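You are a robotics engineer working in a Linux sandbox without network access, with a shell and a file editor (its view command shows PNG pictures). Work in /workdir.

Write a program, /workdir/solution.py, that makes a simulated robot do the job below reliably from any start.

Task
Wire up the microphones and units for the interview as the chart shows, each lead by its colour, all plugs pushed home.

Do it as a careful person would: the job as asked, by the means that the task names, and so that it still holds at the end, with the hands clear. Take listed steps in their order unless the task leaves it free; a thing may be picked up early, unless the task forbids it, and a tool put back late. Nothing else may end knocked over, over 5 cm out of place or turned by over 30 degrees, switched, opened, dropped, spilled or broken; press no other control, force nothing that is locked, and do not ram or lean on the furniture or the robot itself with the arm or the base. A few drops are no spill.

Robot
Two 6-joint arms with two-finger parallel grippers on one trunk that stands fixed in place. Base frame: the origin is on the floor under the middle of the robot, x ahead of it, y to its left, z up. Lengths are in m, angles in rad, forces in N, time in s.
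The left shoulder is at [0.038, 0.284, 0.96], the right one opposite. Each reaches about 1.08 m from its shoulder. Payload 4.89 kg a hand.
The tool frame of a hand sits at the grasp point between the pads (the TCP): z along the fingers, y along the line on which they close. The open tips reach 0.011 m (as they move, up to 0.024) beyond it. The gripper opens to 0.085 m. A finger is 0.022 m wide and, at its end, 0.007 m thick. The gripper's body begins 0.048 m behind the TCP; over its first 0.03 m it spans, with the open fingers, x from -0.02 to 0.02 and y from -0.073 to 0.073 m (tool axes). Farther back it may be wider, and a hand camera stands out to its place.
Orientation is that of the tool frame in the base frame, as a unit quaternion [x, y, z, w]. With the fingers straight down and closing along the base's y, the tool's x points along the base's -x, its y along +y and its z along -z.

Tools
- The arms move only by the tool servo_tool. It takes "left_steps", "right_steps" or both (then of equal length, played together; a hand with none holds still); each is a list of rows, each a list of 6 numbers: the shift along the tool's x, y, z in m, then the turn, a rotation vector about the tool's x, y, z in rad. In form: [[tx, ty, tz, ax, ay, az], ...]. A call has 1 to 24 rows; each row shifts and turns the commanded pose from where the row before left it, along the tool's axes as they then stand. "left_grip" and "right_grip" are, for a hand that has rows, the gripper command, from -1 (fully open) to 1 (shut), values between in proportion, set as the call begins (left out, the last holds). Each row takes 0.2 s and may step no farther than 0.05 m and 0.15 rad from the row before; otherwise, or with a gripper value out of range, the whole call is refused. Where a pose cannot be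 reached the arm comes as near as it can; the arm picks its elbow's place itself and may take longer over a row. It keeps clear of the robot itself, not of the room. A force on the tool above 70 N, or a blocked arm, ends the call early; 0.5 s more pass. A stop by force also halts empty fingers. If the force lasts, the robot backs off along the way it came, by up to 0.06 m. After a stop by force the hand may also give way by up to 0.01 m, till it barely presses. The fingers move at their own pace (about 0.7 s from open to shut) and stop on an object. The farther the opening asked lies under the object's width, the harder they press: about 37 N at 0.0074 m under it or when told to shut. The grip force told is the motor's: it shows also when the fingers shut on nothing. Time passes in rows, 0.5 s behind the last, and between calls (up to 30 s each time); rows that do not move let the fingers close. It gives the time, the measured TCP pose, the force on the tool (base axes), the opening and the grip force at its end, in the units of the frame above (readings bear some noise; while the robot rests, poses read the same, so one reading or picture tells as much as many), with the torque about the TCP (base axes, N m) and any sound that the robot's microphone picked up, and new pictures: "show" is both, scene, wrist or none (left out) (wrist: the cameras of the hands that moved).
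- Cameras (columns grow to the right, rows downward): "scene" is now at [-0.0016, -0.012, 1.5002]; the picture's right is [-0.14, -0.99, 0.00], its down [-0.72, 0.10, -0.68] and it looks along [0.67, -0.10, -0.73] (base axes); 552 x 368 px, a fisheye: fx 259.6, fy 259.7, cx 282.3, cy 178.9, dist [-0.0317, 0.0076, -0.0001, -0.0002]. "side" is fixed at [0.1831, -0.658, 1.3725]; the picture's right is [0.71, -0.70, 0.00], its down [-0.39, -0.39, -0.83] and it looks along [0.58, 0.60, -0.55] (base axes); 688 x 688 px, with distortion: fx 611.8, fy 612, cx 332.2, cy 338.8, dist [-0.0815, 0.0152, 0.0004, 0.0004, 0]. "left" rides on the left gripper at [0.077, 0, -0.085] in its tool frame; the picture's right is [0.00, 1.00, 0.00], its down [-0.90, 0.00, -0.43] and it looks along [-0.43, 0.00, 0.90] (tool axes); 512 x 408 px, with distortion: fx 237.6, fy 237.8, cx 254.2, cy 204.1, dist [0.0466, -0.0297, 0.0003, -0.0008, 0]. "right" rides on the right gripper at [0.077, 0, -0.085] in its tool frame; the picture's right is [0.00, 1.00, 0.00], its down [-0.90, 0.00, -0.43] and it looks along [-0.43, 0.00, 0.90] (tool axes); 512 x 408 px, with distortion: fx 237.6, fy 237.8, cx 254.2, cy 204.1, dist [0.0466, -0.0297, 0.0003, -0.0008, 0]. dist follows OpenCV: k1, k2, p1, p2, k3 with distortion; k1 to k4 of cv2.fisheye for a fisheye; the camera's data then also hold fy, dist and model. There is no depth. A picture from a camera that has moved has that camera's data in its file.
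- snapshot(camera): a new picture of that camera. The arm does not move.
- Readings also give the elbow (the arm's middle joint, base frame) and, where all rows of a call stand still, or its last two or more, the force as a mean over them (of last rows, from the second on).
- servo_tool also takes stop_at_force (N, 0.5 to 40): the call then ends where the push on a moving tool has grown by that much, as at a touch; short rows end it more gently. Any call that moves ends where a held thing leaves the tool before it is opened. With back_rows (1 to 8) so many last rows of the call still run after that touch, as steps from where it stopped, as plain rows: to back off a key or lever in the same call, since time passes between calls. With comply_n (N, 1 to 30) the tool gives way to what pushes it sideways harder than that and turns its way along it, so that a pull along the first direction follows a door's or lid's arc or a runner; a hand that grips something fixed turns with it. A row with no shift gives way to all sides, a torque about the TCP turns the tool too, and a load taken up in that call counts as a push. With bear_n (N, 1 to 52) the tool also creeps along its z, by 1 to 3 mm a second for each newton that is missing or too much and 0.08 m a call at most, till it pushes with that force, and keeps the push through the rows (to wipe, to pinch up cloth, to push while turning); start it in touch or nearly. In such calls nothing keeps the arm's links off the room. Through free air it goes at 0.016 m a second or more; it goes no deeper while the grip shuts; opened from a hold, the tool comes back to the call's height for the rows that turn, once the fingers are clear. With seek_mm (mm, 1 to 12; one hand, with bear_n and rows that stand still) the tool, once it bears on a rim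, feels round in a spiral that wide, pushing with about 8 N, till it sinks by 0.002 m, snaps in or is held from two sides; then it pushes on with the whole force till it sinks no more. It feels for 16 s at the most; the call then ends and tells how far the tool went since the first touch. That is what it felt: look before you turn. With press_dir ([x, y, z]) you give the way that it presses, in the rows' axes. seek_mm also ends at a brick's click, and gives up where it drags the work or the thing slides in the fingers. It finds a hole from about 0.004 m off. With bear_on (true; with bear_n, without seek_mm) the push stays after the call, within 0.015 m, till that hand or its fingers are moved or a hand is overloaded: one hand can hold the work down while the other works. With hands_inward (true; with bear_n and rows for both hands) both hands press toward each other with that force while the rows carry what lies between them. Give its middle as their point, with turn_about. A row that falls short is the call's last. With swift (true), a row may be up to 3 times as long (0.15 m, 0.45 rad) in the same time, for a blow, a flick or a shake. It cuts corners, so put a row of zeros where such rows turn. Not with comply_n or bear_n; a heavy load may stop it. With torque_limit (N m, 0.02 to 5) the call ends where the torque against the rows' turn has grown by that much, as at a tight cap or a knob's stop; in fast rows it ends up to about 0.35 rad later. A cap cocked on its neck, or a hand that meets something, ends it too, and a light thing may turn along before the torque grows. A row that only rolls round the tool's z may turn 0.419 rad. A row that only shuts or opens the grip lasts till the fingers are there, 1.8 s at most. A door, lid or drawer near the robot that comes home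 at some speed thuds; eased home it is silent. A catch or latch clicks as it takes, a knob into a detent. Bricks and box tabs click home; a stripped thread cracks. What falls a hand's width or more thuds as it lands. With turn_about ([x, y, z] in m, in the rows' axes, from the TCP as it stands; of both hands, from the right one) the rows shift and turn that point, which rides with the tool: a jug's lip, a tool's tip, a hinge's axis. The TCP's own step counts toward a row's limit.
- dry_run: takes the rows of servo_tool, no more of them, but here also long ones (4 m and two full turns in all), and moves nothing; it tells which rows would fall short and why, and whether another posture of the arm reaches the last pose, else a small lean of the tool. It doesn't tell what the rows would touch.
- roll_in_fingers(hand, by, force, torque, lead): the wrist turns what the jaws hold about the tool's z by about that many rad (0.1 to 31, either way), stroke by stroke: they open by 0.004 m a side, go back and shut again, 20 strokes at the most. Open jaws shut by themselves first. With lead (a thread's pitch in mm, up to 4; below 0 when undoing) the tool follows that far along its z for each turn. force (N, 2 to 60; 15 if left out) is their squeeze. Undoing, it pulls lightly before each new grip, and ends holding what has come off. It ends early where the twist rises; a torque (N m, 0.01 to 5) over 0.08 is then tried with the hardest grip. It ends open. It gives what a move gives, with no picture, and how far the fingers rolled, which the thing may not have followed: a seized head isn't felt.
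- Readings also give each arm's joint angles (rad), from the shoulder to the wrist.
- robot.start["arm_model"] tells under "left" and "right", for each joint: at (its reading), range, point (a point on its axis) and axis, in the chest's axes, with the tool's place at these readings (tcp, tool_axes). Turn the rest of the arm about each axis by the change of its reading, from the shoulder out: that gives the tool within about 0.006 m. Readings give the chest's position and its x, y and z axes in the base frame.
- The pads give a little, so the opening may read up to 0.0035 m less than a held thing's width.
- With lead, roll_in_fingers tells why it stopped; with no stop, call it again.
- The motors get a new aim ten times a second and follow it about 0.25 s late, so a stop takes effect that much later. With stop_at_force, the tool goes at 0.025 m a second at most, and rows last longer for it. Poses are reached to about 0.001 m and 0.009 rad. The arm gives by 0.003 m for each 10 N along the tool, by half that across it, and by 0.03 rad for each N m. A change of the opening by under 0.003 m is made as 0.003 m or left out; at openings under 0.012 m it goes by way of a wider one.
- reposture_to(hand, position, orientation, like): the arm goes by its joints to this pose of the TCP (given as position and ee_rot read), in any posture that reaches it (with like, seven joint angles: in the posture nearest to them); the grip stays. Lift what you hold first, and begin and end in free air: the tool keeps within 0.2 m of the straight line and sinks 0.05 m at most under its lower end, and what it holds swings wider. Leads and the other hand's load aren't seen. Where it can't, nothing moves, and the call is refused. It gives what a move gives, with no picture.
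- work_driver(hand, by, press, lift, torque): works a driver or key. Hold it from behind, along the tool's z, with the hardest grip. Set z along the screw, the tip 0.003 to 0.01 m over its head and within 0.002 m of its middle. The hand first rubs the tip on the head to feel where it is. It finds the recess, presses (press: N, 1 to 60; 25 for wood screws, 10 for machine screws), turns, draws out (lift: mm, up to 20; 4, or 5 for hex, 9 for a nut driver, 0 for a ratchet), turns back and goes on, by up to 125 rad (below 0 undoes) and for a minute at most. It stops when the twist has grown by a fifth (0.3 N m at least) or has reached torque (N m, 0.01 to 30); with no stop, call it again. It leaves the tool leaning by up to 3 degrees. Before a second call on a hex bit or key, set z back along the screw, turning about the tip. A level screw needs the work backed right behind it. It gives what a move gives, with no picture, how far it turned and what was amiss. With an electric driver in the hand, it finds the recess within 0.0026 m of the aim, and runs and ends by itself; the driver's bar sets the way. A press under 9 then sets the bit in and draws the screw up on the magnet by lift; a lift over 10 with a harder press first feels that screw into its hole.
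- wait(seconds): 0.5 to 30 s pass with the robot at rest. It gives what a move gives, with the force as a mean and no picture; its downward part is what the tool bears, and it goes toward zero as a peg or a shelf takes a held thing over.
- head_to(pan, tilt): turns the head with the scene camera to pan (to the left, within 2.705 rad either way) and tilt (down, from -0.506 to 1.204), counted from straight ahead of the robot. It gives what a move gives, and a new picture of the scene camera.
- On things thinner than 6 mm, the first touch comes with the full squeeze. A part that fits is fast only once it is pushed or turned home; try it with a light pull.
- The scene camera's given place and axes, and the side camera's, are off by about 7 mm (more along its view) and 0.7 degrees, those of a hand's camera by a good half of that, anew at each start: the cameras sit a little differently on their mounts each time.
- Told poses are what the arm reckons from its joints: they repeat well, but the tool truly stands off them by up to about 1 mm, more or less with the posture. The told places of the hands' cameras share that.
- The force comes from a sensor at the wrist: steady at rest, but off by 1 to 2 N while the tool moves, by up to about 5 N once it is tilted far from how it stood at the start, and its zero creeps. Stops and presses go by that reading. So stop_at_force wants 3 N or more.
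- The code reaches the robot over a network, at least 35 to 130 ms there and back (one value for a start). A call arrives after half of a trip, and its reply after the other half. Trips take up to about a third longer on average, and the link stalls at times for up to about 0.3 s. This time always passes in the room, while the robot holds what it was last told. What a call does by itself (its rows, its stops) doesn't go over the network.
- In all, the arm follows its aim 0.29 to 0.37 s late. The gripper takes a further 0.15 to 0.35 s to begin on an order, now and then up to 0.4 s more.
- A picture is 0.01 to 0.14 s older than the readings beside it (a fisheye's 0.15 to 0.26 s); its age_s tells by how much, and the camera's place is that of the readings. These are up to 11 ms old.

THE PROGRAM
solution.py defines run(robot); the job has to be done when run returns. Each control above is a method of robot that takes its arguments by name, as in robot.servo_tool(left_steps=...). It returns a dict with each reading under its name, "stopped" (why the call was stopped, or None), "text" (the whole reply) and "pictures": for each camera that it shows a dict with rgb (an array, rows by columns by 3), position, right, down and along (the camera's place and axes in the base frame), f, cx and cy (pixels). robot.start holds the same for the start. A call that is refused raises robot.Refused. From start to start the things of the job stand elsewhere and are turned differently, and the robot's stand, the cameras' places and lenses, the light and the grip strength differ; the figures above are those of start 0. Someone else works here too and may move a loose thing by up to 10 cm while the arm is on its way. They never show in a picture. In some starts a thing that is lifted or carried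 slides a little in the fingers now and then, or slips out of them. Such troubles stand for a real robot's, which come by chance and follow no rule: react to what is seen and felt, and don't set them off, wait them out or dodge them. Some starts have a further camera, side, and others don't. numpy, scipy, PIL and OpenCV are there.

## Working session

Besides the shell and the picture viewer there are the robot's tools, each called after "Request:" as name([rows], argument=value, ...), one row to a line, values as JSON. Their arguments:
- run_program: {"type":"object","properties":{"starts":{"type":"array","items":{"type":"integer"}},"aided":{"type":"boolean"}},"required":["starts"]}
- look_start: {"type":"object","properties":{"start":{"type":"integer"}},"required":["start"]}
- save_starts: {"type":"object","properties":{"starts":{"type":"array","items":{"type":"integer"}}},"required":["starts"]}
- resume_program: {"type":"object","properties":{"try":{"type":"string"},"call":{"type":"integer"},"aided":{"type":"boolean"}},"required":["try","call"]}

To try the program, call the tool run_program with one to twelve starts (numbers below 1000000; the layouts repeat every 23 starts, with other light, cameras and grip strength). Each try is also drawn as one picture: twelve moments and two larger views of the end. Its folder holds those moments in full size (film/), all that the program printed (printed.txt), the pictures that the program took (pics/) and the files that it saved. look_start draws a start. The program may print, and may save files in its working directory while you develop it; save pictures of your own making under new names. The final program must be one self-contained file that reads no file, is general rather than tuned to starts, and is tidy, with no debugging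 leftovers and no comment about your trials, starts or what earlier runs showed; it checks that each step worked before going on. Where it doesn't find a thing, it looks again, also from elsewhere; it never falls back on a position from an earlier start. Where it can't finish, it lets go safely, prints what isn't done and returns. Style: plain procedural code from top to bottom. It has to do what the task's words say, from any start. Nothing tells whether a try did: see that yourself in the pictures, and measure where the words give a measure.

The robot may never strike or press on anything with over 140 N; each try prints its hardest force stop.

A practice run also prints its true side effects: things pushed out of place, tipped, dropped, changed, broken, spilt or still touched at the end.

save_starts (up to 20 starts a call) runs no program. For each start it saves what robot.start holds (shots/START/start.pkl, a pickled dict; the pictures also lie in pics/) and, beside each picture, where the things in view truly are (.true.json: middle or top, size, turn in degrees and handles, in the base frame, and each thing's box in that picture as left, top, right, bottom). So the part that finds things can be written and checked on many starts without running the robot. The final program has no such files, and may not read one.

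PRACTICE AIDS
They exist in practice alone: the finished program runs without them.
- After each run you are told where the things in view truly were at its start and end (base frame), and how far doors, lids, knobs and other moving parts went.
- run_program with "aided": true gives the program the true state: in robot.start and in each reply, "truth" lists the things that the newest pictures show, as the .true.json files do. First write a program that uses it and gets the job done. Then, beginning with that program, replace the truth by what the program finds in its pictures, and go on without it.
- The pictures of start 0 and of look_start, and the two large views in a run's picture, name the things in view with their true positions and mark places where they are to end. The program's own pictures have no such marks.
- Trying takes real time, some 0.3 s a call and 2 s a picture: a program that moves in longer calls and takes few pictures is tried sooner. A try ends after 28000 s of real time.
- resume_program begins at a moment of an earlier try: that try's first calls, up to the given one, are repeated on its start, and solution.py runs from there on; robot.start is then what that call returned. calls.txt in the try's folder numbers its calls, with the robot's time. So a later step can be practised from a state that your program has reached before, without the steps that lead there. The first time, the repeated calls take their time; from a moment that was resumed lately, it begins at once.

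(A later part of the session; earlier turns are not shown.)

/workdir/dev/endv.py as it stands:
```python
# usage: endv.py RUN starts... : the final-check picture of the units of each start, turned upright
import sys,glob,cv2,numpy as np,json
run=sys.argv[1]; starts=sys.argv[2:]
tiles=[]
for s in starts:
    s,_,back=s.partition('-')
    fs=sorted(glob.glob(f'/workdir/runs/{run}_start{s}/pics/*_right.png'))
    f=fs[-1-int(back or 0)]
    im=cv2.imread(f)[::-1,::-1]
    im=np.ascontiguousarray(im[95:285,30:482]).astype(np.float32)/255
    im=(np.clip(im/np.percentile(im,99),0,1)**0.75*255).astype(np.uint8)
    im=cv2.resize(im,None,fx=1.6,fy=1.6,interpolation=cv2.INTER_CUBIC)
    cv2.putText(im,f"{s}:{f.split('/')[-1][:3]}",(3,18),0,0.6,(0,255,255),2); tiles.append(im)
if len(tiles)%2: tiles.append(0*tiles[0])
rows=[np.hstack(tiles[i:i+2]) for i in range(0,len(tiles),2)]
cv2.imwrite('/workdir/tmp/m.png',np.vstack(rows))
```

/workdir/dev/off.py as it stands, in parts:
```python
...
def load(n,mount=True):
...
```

View /workdir/tmp/end018.png

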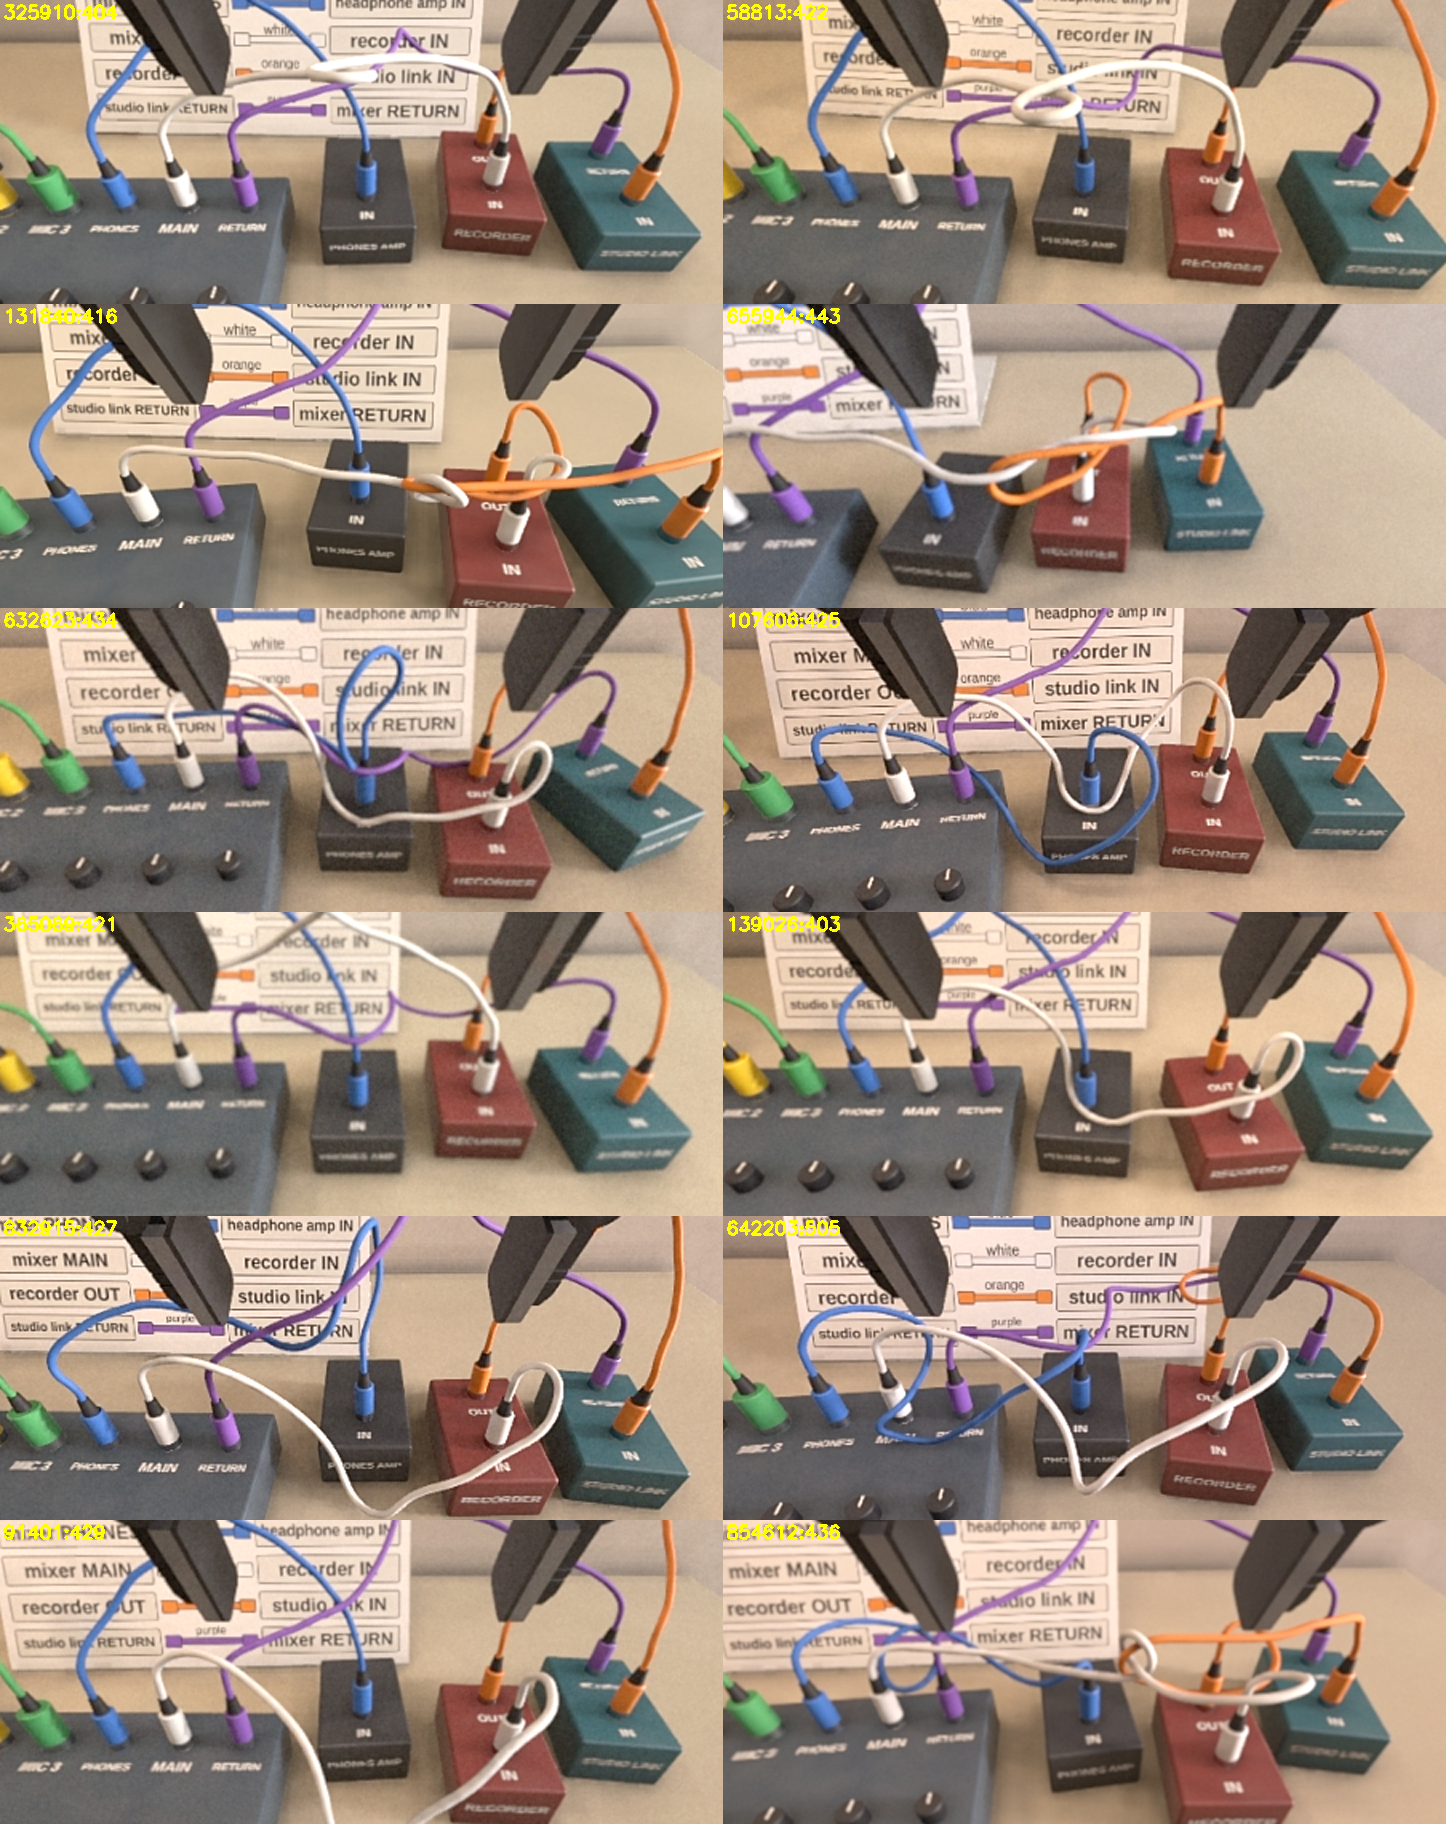

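View /workdir/tmp/m2.png

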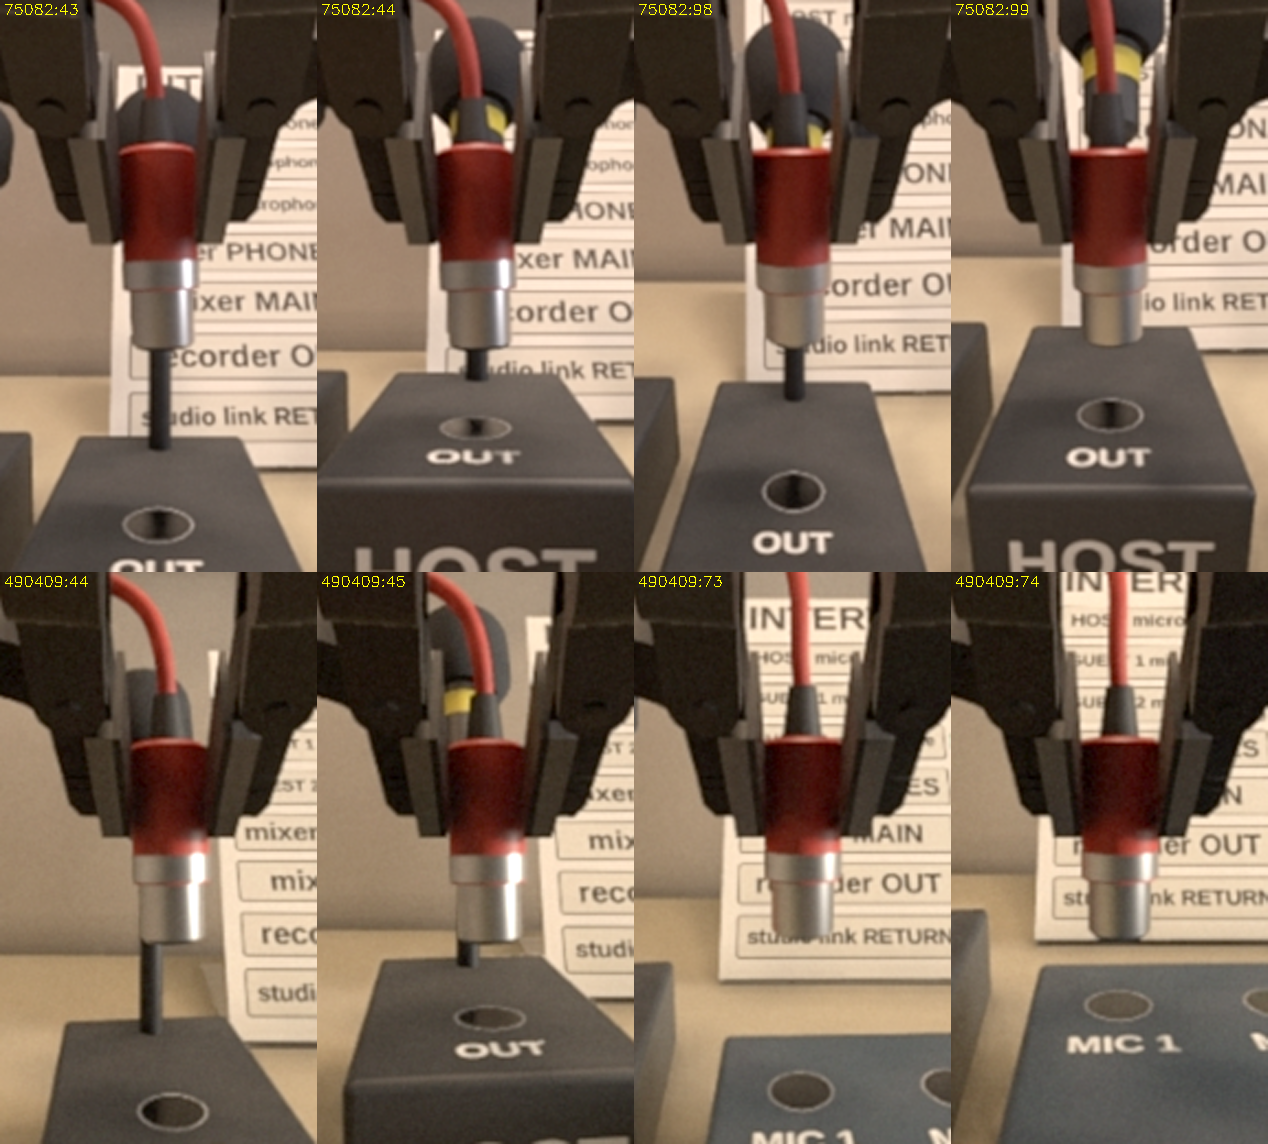

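```bash
cd /workdir && cat runs/017_start75082/pics/043_left.json | head -c 700; echo; grep -v '# DEV$' src/s4_plugs.py | sed -n '262,322p'; sed -n 36,76p runs/017_start75082/calls.txt | awk '{printf "%s:%s ", $1, $2}'; python3 dev/endv.py 018 655944-1 655944-2 655944-3 131840-1
```

```text
{"position": [0.7533, 0.1602, 0.8547], "right": [0.0002, 1.0, -0.0013], "down": [0.0932, 0.0012, 0.9957], "along": [0.9957, -0.0003, -0.0932], "f": 237.6, "cx": 254.2, "cy": 204.1, "fy": 237.8, "dist": [0.0466, -0.0297, 0.0003, -0.0008, 0], "model": "radial", "age_s": 0.037}


def moved_in_hand(held, changes):
    """A held plug after it slid along itself, toward the camera, tipped in the pads and shifted sideways."""
    shoulder, direction = held
    above = np.array([direction[2], 0, -direction[0]])
    along, up, tip, side = np.asarray(changes).T[..., None]
    tipped = np.cos(tip) * direction + np.sin(tip) * above
    return shoulder + (along - GRIP) * direction + up * above + side * [0, 1, 0] + GRIP * tipped, tipped


def marks_score(view, kind, shoulders, directions):
    """How sharply the cross edges and the tip of a plug that is close to the camera show at these poses."""
    radius, barrel, nose, nose_radius = PLUGS[kind].values()
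    if "roots" not in view:
        view["roots"] = np.sqrt(cv2.GaussianBlur(view["rgb"].astype(np.float32), (0, 0), 0.6) + 5)

    def change(spots, way=(0.0005, 0, 0)):
        ahead, behind = (sample(view["roots"], plug_pixels(view, shoulders, directions, spots + side * np.array(way)))
                         for side in (1, -1))
        return (ahead - behind).mean(1)

    def arc(along, size, width=0.8):
        return skin((along,), size, np.linspace(-width, width, 7))

    def strength(changes):
        return np.linalg.norm(changes, axis=-1)

    if kind == "mic":
        tip, ring = arc(nose - 0.0006, nose_radius, 0.6), arc(0.0002 - RING, radius)
    else:
        tip = np.array([[nose + 0.0012 - 250 * y * y, y, 0] for y in np.linspace(-0.0016, 0.0016, 7)])
        ring = arc(-0.0005 - RING, radius)
    end = change(tip)
    beside = [change(tip * [1, 0.4, 1] + [0, side * (1.3 * nose_radius + 0.0015), 0]) for side in (-1, 1)]
    parts = [(1.0, -change(arc(-barrel - CONE, CORD_RADIUS, 0.7)).sum(-1) / 1.5),
             (0.5, change(arc(-barrel, radius)).sum(-1) / 1.5),
             (0.3, -change(arc(0.0015 - barrel, radius)).sum(-1) / 1.5),
             (1.0, strength(change(ring))),
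             (1.2, np.minimum(strength(end), (strength(end - beside[0]) + strength(end - beside[1])) / 2))]
    for side in (-1, 1):
        for start, stop, size in ((0.003, nose - 0.003, nose_radius), (-0.008, -0.001, radius)):
            flank = np.linspace([start, side * size, 0], [stop, side * size, 0], 7)
            parts.append((0.25, strength(change(flank, (0, 0.0005, 0)))))
    return sum(weight * np.maximum(value, 0) / (np.abs(value) + 3) for weight, value in parts) / 2.5


def measure_held(views, kind, held):
    """How the plug now sits in the fingers, given how it was thought to; None if it is not seen there."""
    def score(changes):
        shoulders, directions = moved_in_hand(held, changes)
        fit = np.mean([marks_score(view, kind, view["tool"][0] + shoulders @ view["tool"][1].T,
                                   directions @ view["tool"][1].T) for view in views], 0)
        return fit - 0.02 * np.log1p((changes / [0.003, 0.0012, 0.09, 0.001]) ** 2).sum(1)

    spreads = (0.001, 0.0005, 0.03, 0.0003), (0.003, 0.001, 0.1, 0.0005), (0.007, 0.002, 0.15, 0.0005)
    changes, value = max((search(score, np.zeros(4), spread, 9, 300) for spread in spreads), key=lambda fit: fit[1])
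    return moved_in_hand(held, changes - GLOSS_BIAS[kind]) if value > 0.45 else None
36:86.8 37:88.6 38:89.7 39:90.5 40:92.4 41:93.4 42:94.2 43:96.1 44:97.1 45:98.0 46:99.9 47:100.9 48:101.9 49:103.8 50:104.8 51:105.9 52:107.7 53:108.8 54:109.8 55:111.2 56:112.5 57:116.3 58:118.0 59:119.2 60:120.7 61:124.3 62:126.0 63:128.8 64:130.3 65:135.2 66:138.7 67:142.2 68:143.8 69:145.5 70:146.7 71:147.8 72:149.2 73:150.4 74:151.7 75:155.6 76:157.0 
```

View /workdir/tmp/m.png

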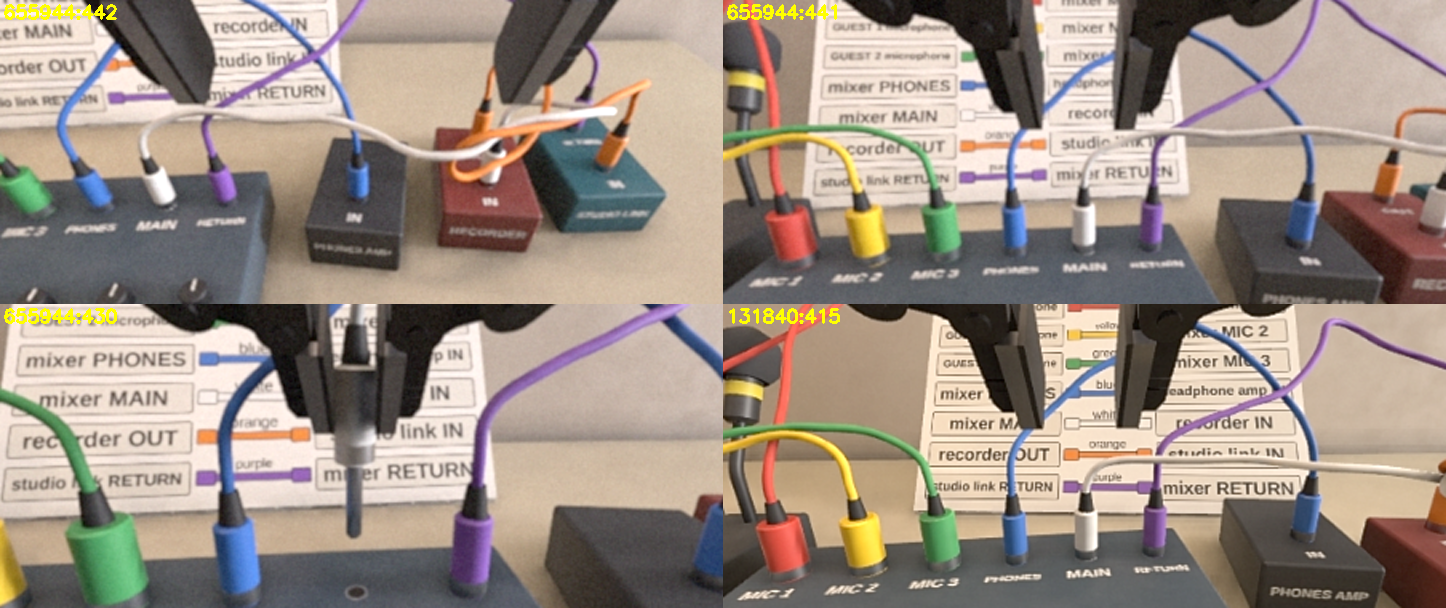

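```bash
cd /workdir && cat > dev/ups.py <<'EOF'
# line-ups in final-build runs: pairs of successive pictures taken 26 mm apart in height with the same axes
import sys,glob,json,numpy as np
for d in sorted(sum((glob.glob(f'/workdir/runs/{r}_start*') for r in sys.argv[1:]),[])):
    fs=sorted(f for f in glob.glob(d+'/pics/*.json') if 'left' in f or 'right' in f)
    P=[(int(f.split('/')[-1][:3]),json.load(open(f))) for f in fs]
    ups=[]
    for (n,a),(m,b),(k,_) in zip(P,P[1:],P[2:]):
        dp=np.array(a['position'])-b['position']
        if abs(dp[2]-0.026)<0.004 and np.hypot(*dp[:2])<0.006 and np.dot(a['along'],b['along'])>0.999:
            ups.append((m,k-m,round(b['position'][1],2)))
    odd=[u for u in ups if u[1]<7 or u[1]>17]
    print(d.split('/')[-1],len(ups),odd, [u[0] for u in ups] if len(ups)!=14 else '')
EOF
python3 dev/ups.py 017 018
```

```text
017_start111492 14 [] 
017_start144181 14 [] 
017_start229683 14 [] 
017_start490409 14 [] 
017_start553513 14 [] 
017_start597431 14 [] 
017_start75082 15 [(44, 35, 0.16)] [44, 99, 143, 191, 215, 259, 285, 311, 338, 362, 388, 412, 437, 461, 485]
017_start767166 14 [] 
017_start810052 14 [(152, 23, 0.37)] 
017_start880758 14 [(44, 18, 0.16)] 
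017_start89744 14 [] 
017_start983466 14 [] 
018_start107606 14 [] 
018_start131840 14 [] 
018_start139026 14 [] 
018_start325910 14 [] 
018_start365069 14 [] 
018_start58813 14 [] 
018_start632623 14 [] 
018_start642203 14 [] 
018_start655944 14 [(46, 19, 0.17)] 
018_start832915 14 [] 
018_start854612 14 [(313, 27, -0.39)] 
018_start91401 14 [] 
```

```bash
cd /workdir && python3 - <<'EOF'
import glob,json,numpy as np,cv2
t=[]
for d in sorted(glob.glob('/workdir/runs/01[78]_start*')):
    fs=sorted(f for f in glob.glob(d+'/pics/*.json') if 'left' in f or 'right' in f)
    P=[(f,json.load(open(f))) for f in fs]
    for (_,a),(g,b),(f,c) in zip(P,P[1:],P[2:]):
        dp=np.array(a['position'])-b['position']; dq=np.array(b['position'])-c['position']
        if abs(dp[2]-0.026)<0.004 and np.hypot(*dp[:2])<0.006 and np.dot(a['along'],b['along'])>0.999 and np.hypot(*dq[:2])<0.015 and dq[2]>0.01:
            print(f.split('runs/')[1],np.round(dq*1000))
            for h in (g,f):
                im=np.ascontiguousarray(cv2.imread(h[:-4]+'png')[::-1,::-1]).astype(np.float32)/255
                im=(np.clip(im/np.percentile(im,99),0,1)**0.75*255).astype(np.uint8)
                im=cv2.resize(im[80:270,206:310],None,fx=1.6,fy=1.6,interpolation=cv2.INTER_CUBIC)
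                cv2.putText(im,d.split('start')[1]+':'+h.split('/')[-1][:3],(3,14),0,0.5,(0,255,255),1); t.append(im)
if t:
    while len(t)%8: t.append(0*t[0])
    cv2.imwrite('/workdir/tmp/m.png',np.vstack([np.hstack(t[i:i+8]) for i in range(0,len(t),8)]))
EOF
cmp solution.py old/final_v7.py && cmp solution.py runs/018_start91401/solution.py && echo "solution.py is the tested final build"
```

```text
017_start111492/pics/286_right.json [-1.  1. 51.]
017_start553513/pics/302_right.json [ 0.  2. 51.]
018_start107606/pics/263_right.json [-2. -3. 55.]
018_start365069/pics/351_right.json [-1.  1. 53.]
018_start365069/pics/411_right.json [-1.  1. 51.]
018_start632623/pics/147_left.json [-1. -2. 35.]
018_start832915/pics/234_right.json [-0.  1. 53.]
018_start91401/pics/393_right.json [-2. -1. 59.]
solution.py is the tested final build
```

View /workdir/tmp/m.png

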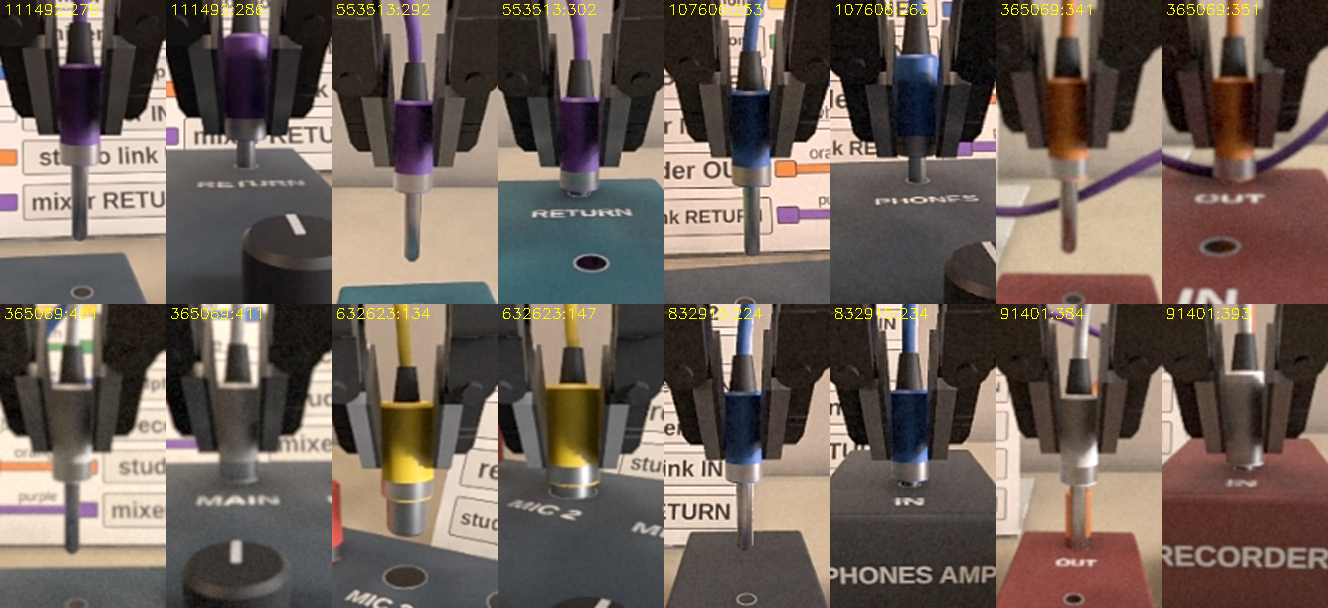

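```bash
cd /workdir && python3 - <<'EOF'
import glob,json,numpy as np,cv2
def tile(run,n,box,sc):
    im=np.ascontiguousarray(cv2.imread(f'/workdir/runs/{run}/pics/{n:03d}_right.png')[::-1,::-1]).astype(np.float32)/255
    im=(np.clip(im/np.percentile(im,99),0,1)**0.7*255).astype(np.uint8)
    im=cv2.resize(im[box[0]:box[1],box[2]:box[3]],None,fx=sc,fy=sc,interpolation=cv2.INTER_CUBIC)
    cv2.putText(im,run.split('start')[1]+f':{n}',(3,14),0,0.5,(0,255,255),1); return im
rows=[]
for run,after in (('017_start111492',286),('017_start553513',302),('018_start365069',351)):
    fs=sorted(glob.glob(f'/workdir/runs/{run}/pics/*_right.json'))
    P=[(int(f.split('/')[-1][:3]),json.load(open(f))) for f in fs]
    ups=[(n,m,k) for (n,a),(m,b),(k,_) in zip(P,P[1:],P[2:]) if m>after and abs(a['position'][2]-b['position'][2]-0.026)<0.004 and np.dot(a['along'],b['along'])>0.999]
    nxt=min(n for n,_ in P if n>after)
    print(run,nxt,ups)
    pick={'017_start111492':[nxt,ups[-1][0],ups[-1][1]],'017_start553513':[nxt,ups[0][2],ups[1][2]],'018_start365069':[nxt,ups[0][0],ups[0][2]]}[run]
    rows.append(np.hstack([tile(run,n,(130,270,170,350),2.8) for n in pick]))
cv2.imwrite('/workdir/tmp/m.png',np.vstack(rows))
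EOF
```

```text
017_start111492 297 [(313, 314, 323), (341, 342, 353), (367, 368, 378), (392, 393, 404), (418, 419, 430)]
017_start553513 311 [(330, 331, 340), (388, 389, 398), (412, 413, 425), (439, 440, 452)]
018_start365069 361 [(375, 376, 387), (400, 401, 411)]
```

View /workdir/tmp/m.png

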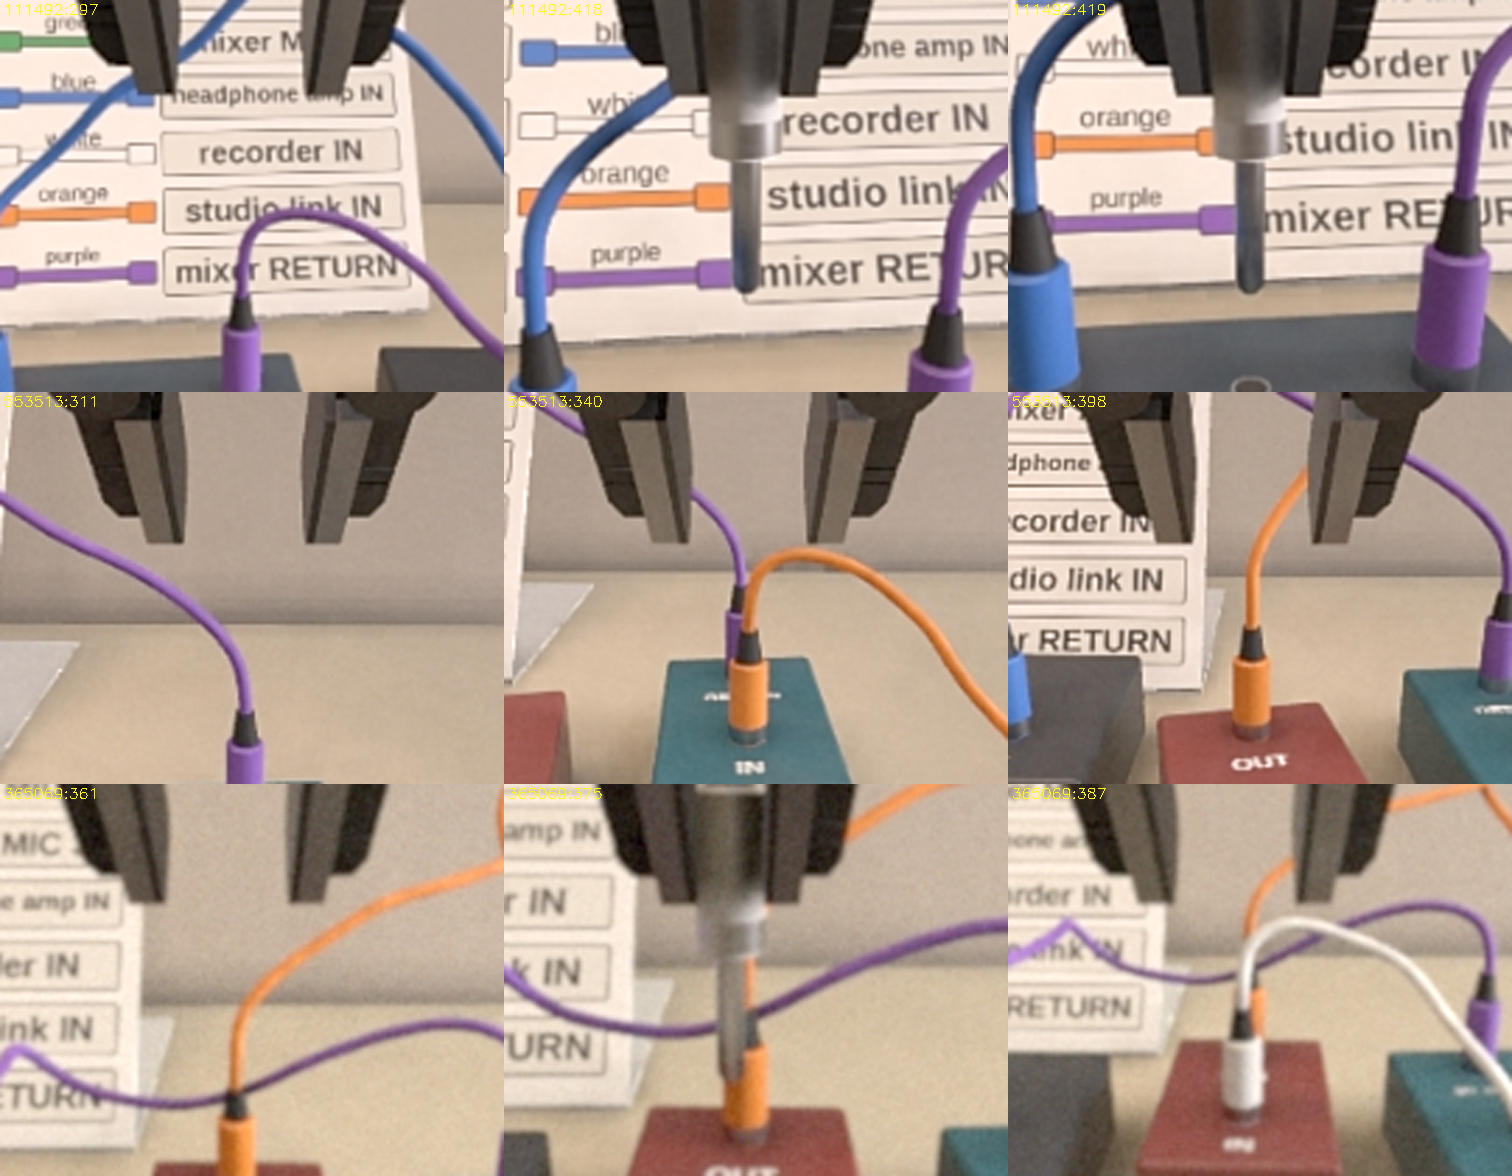

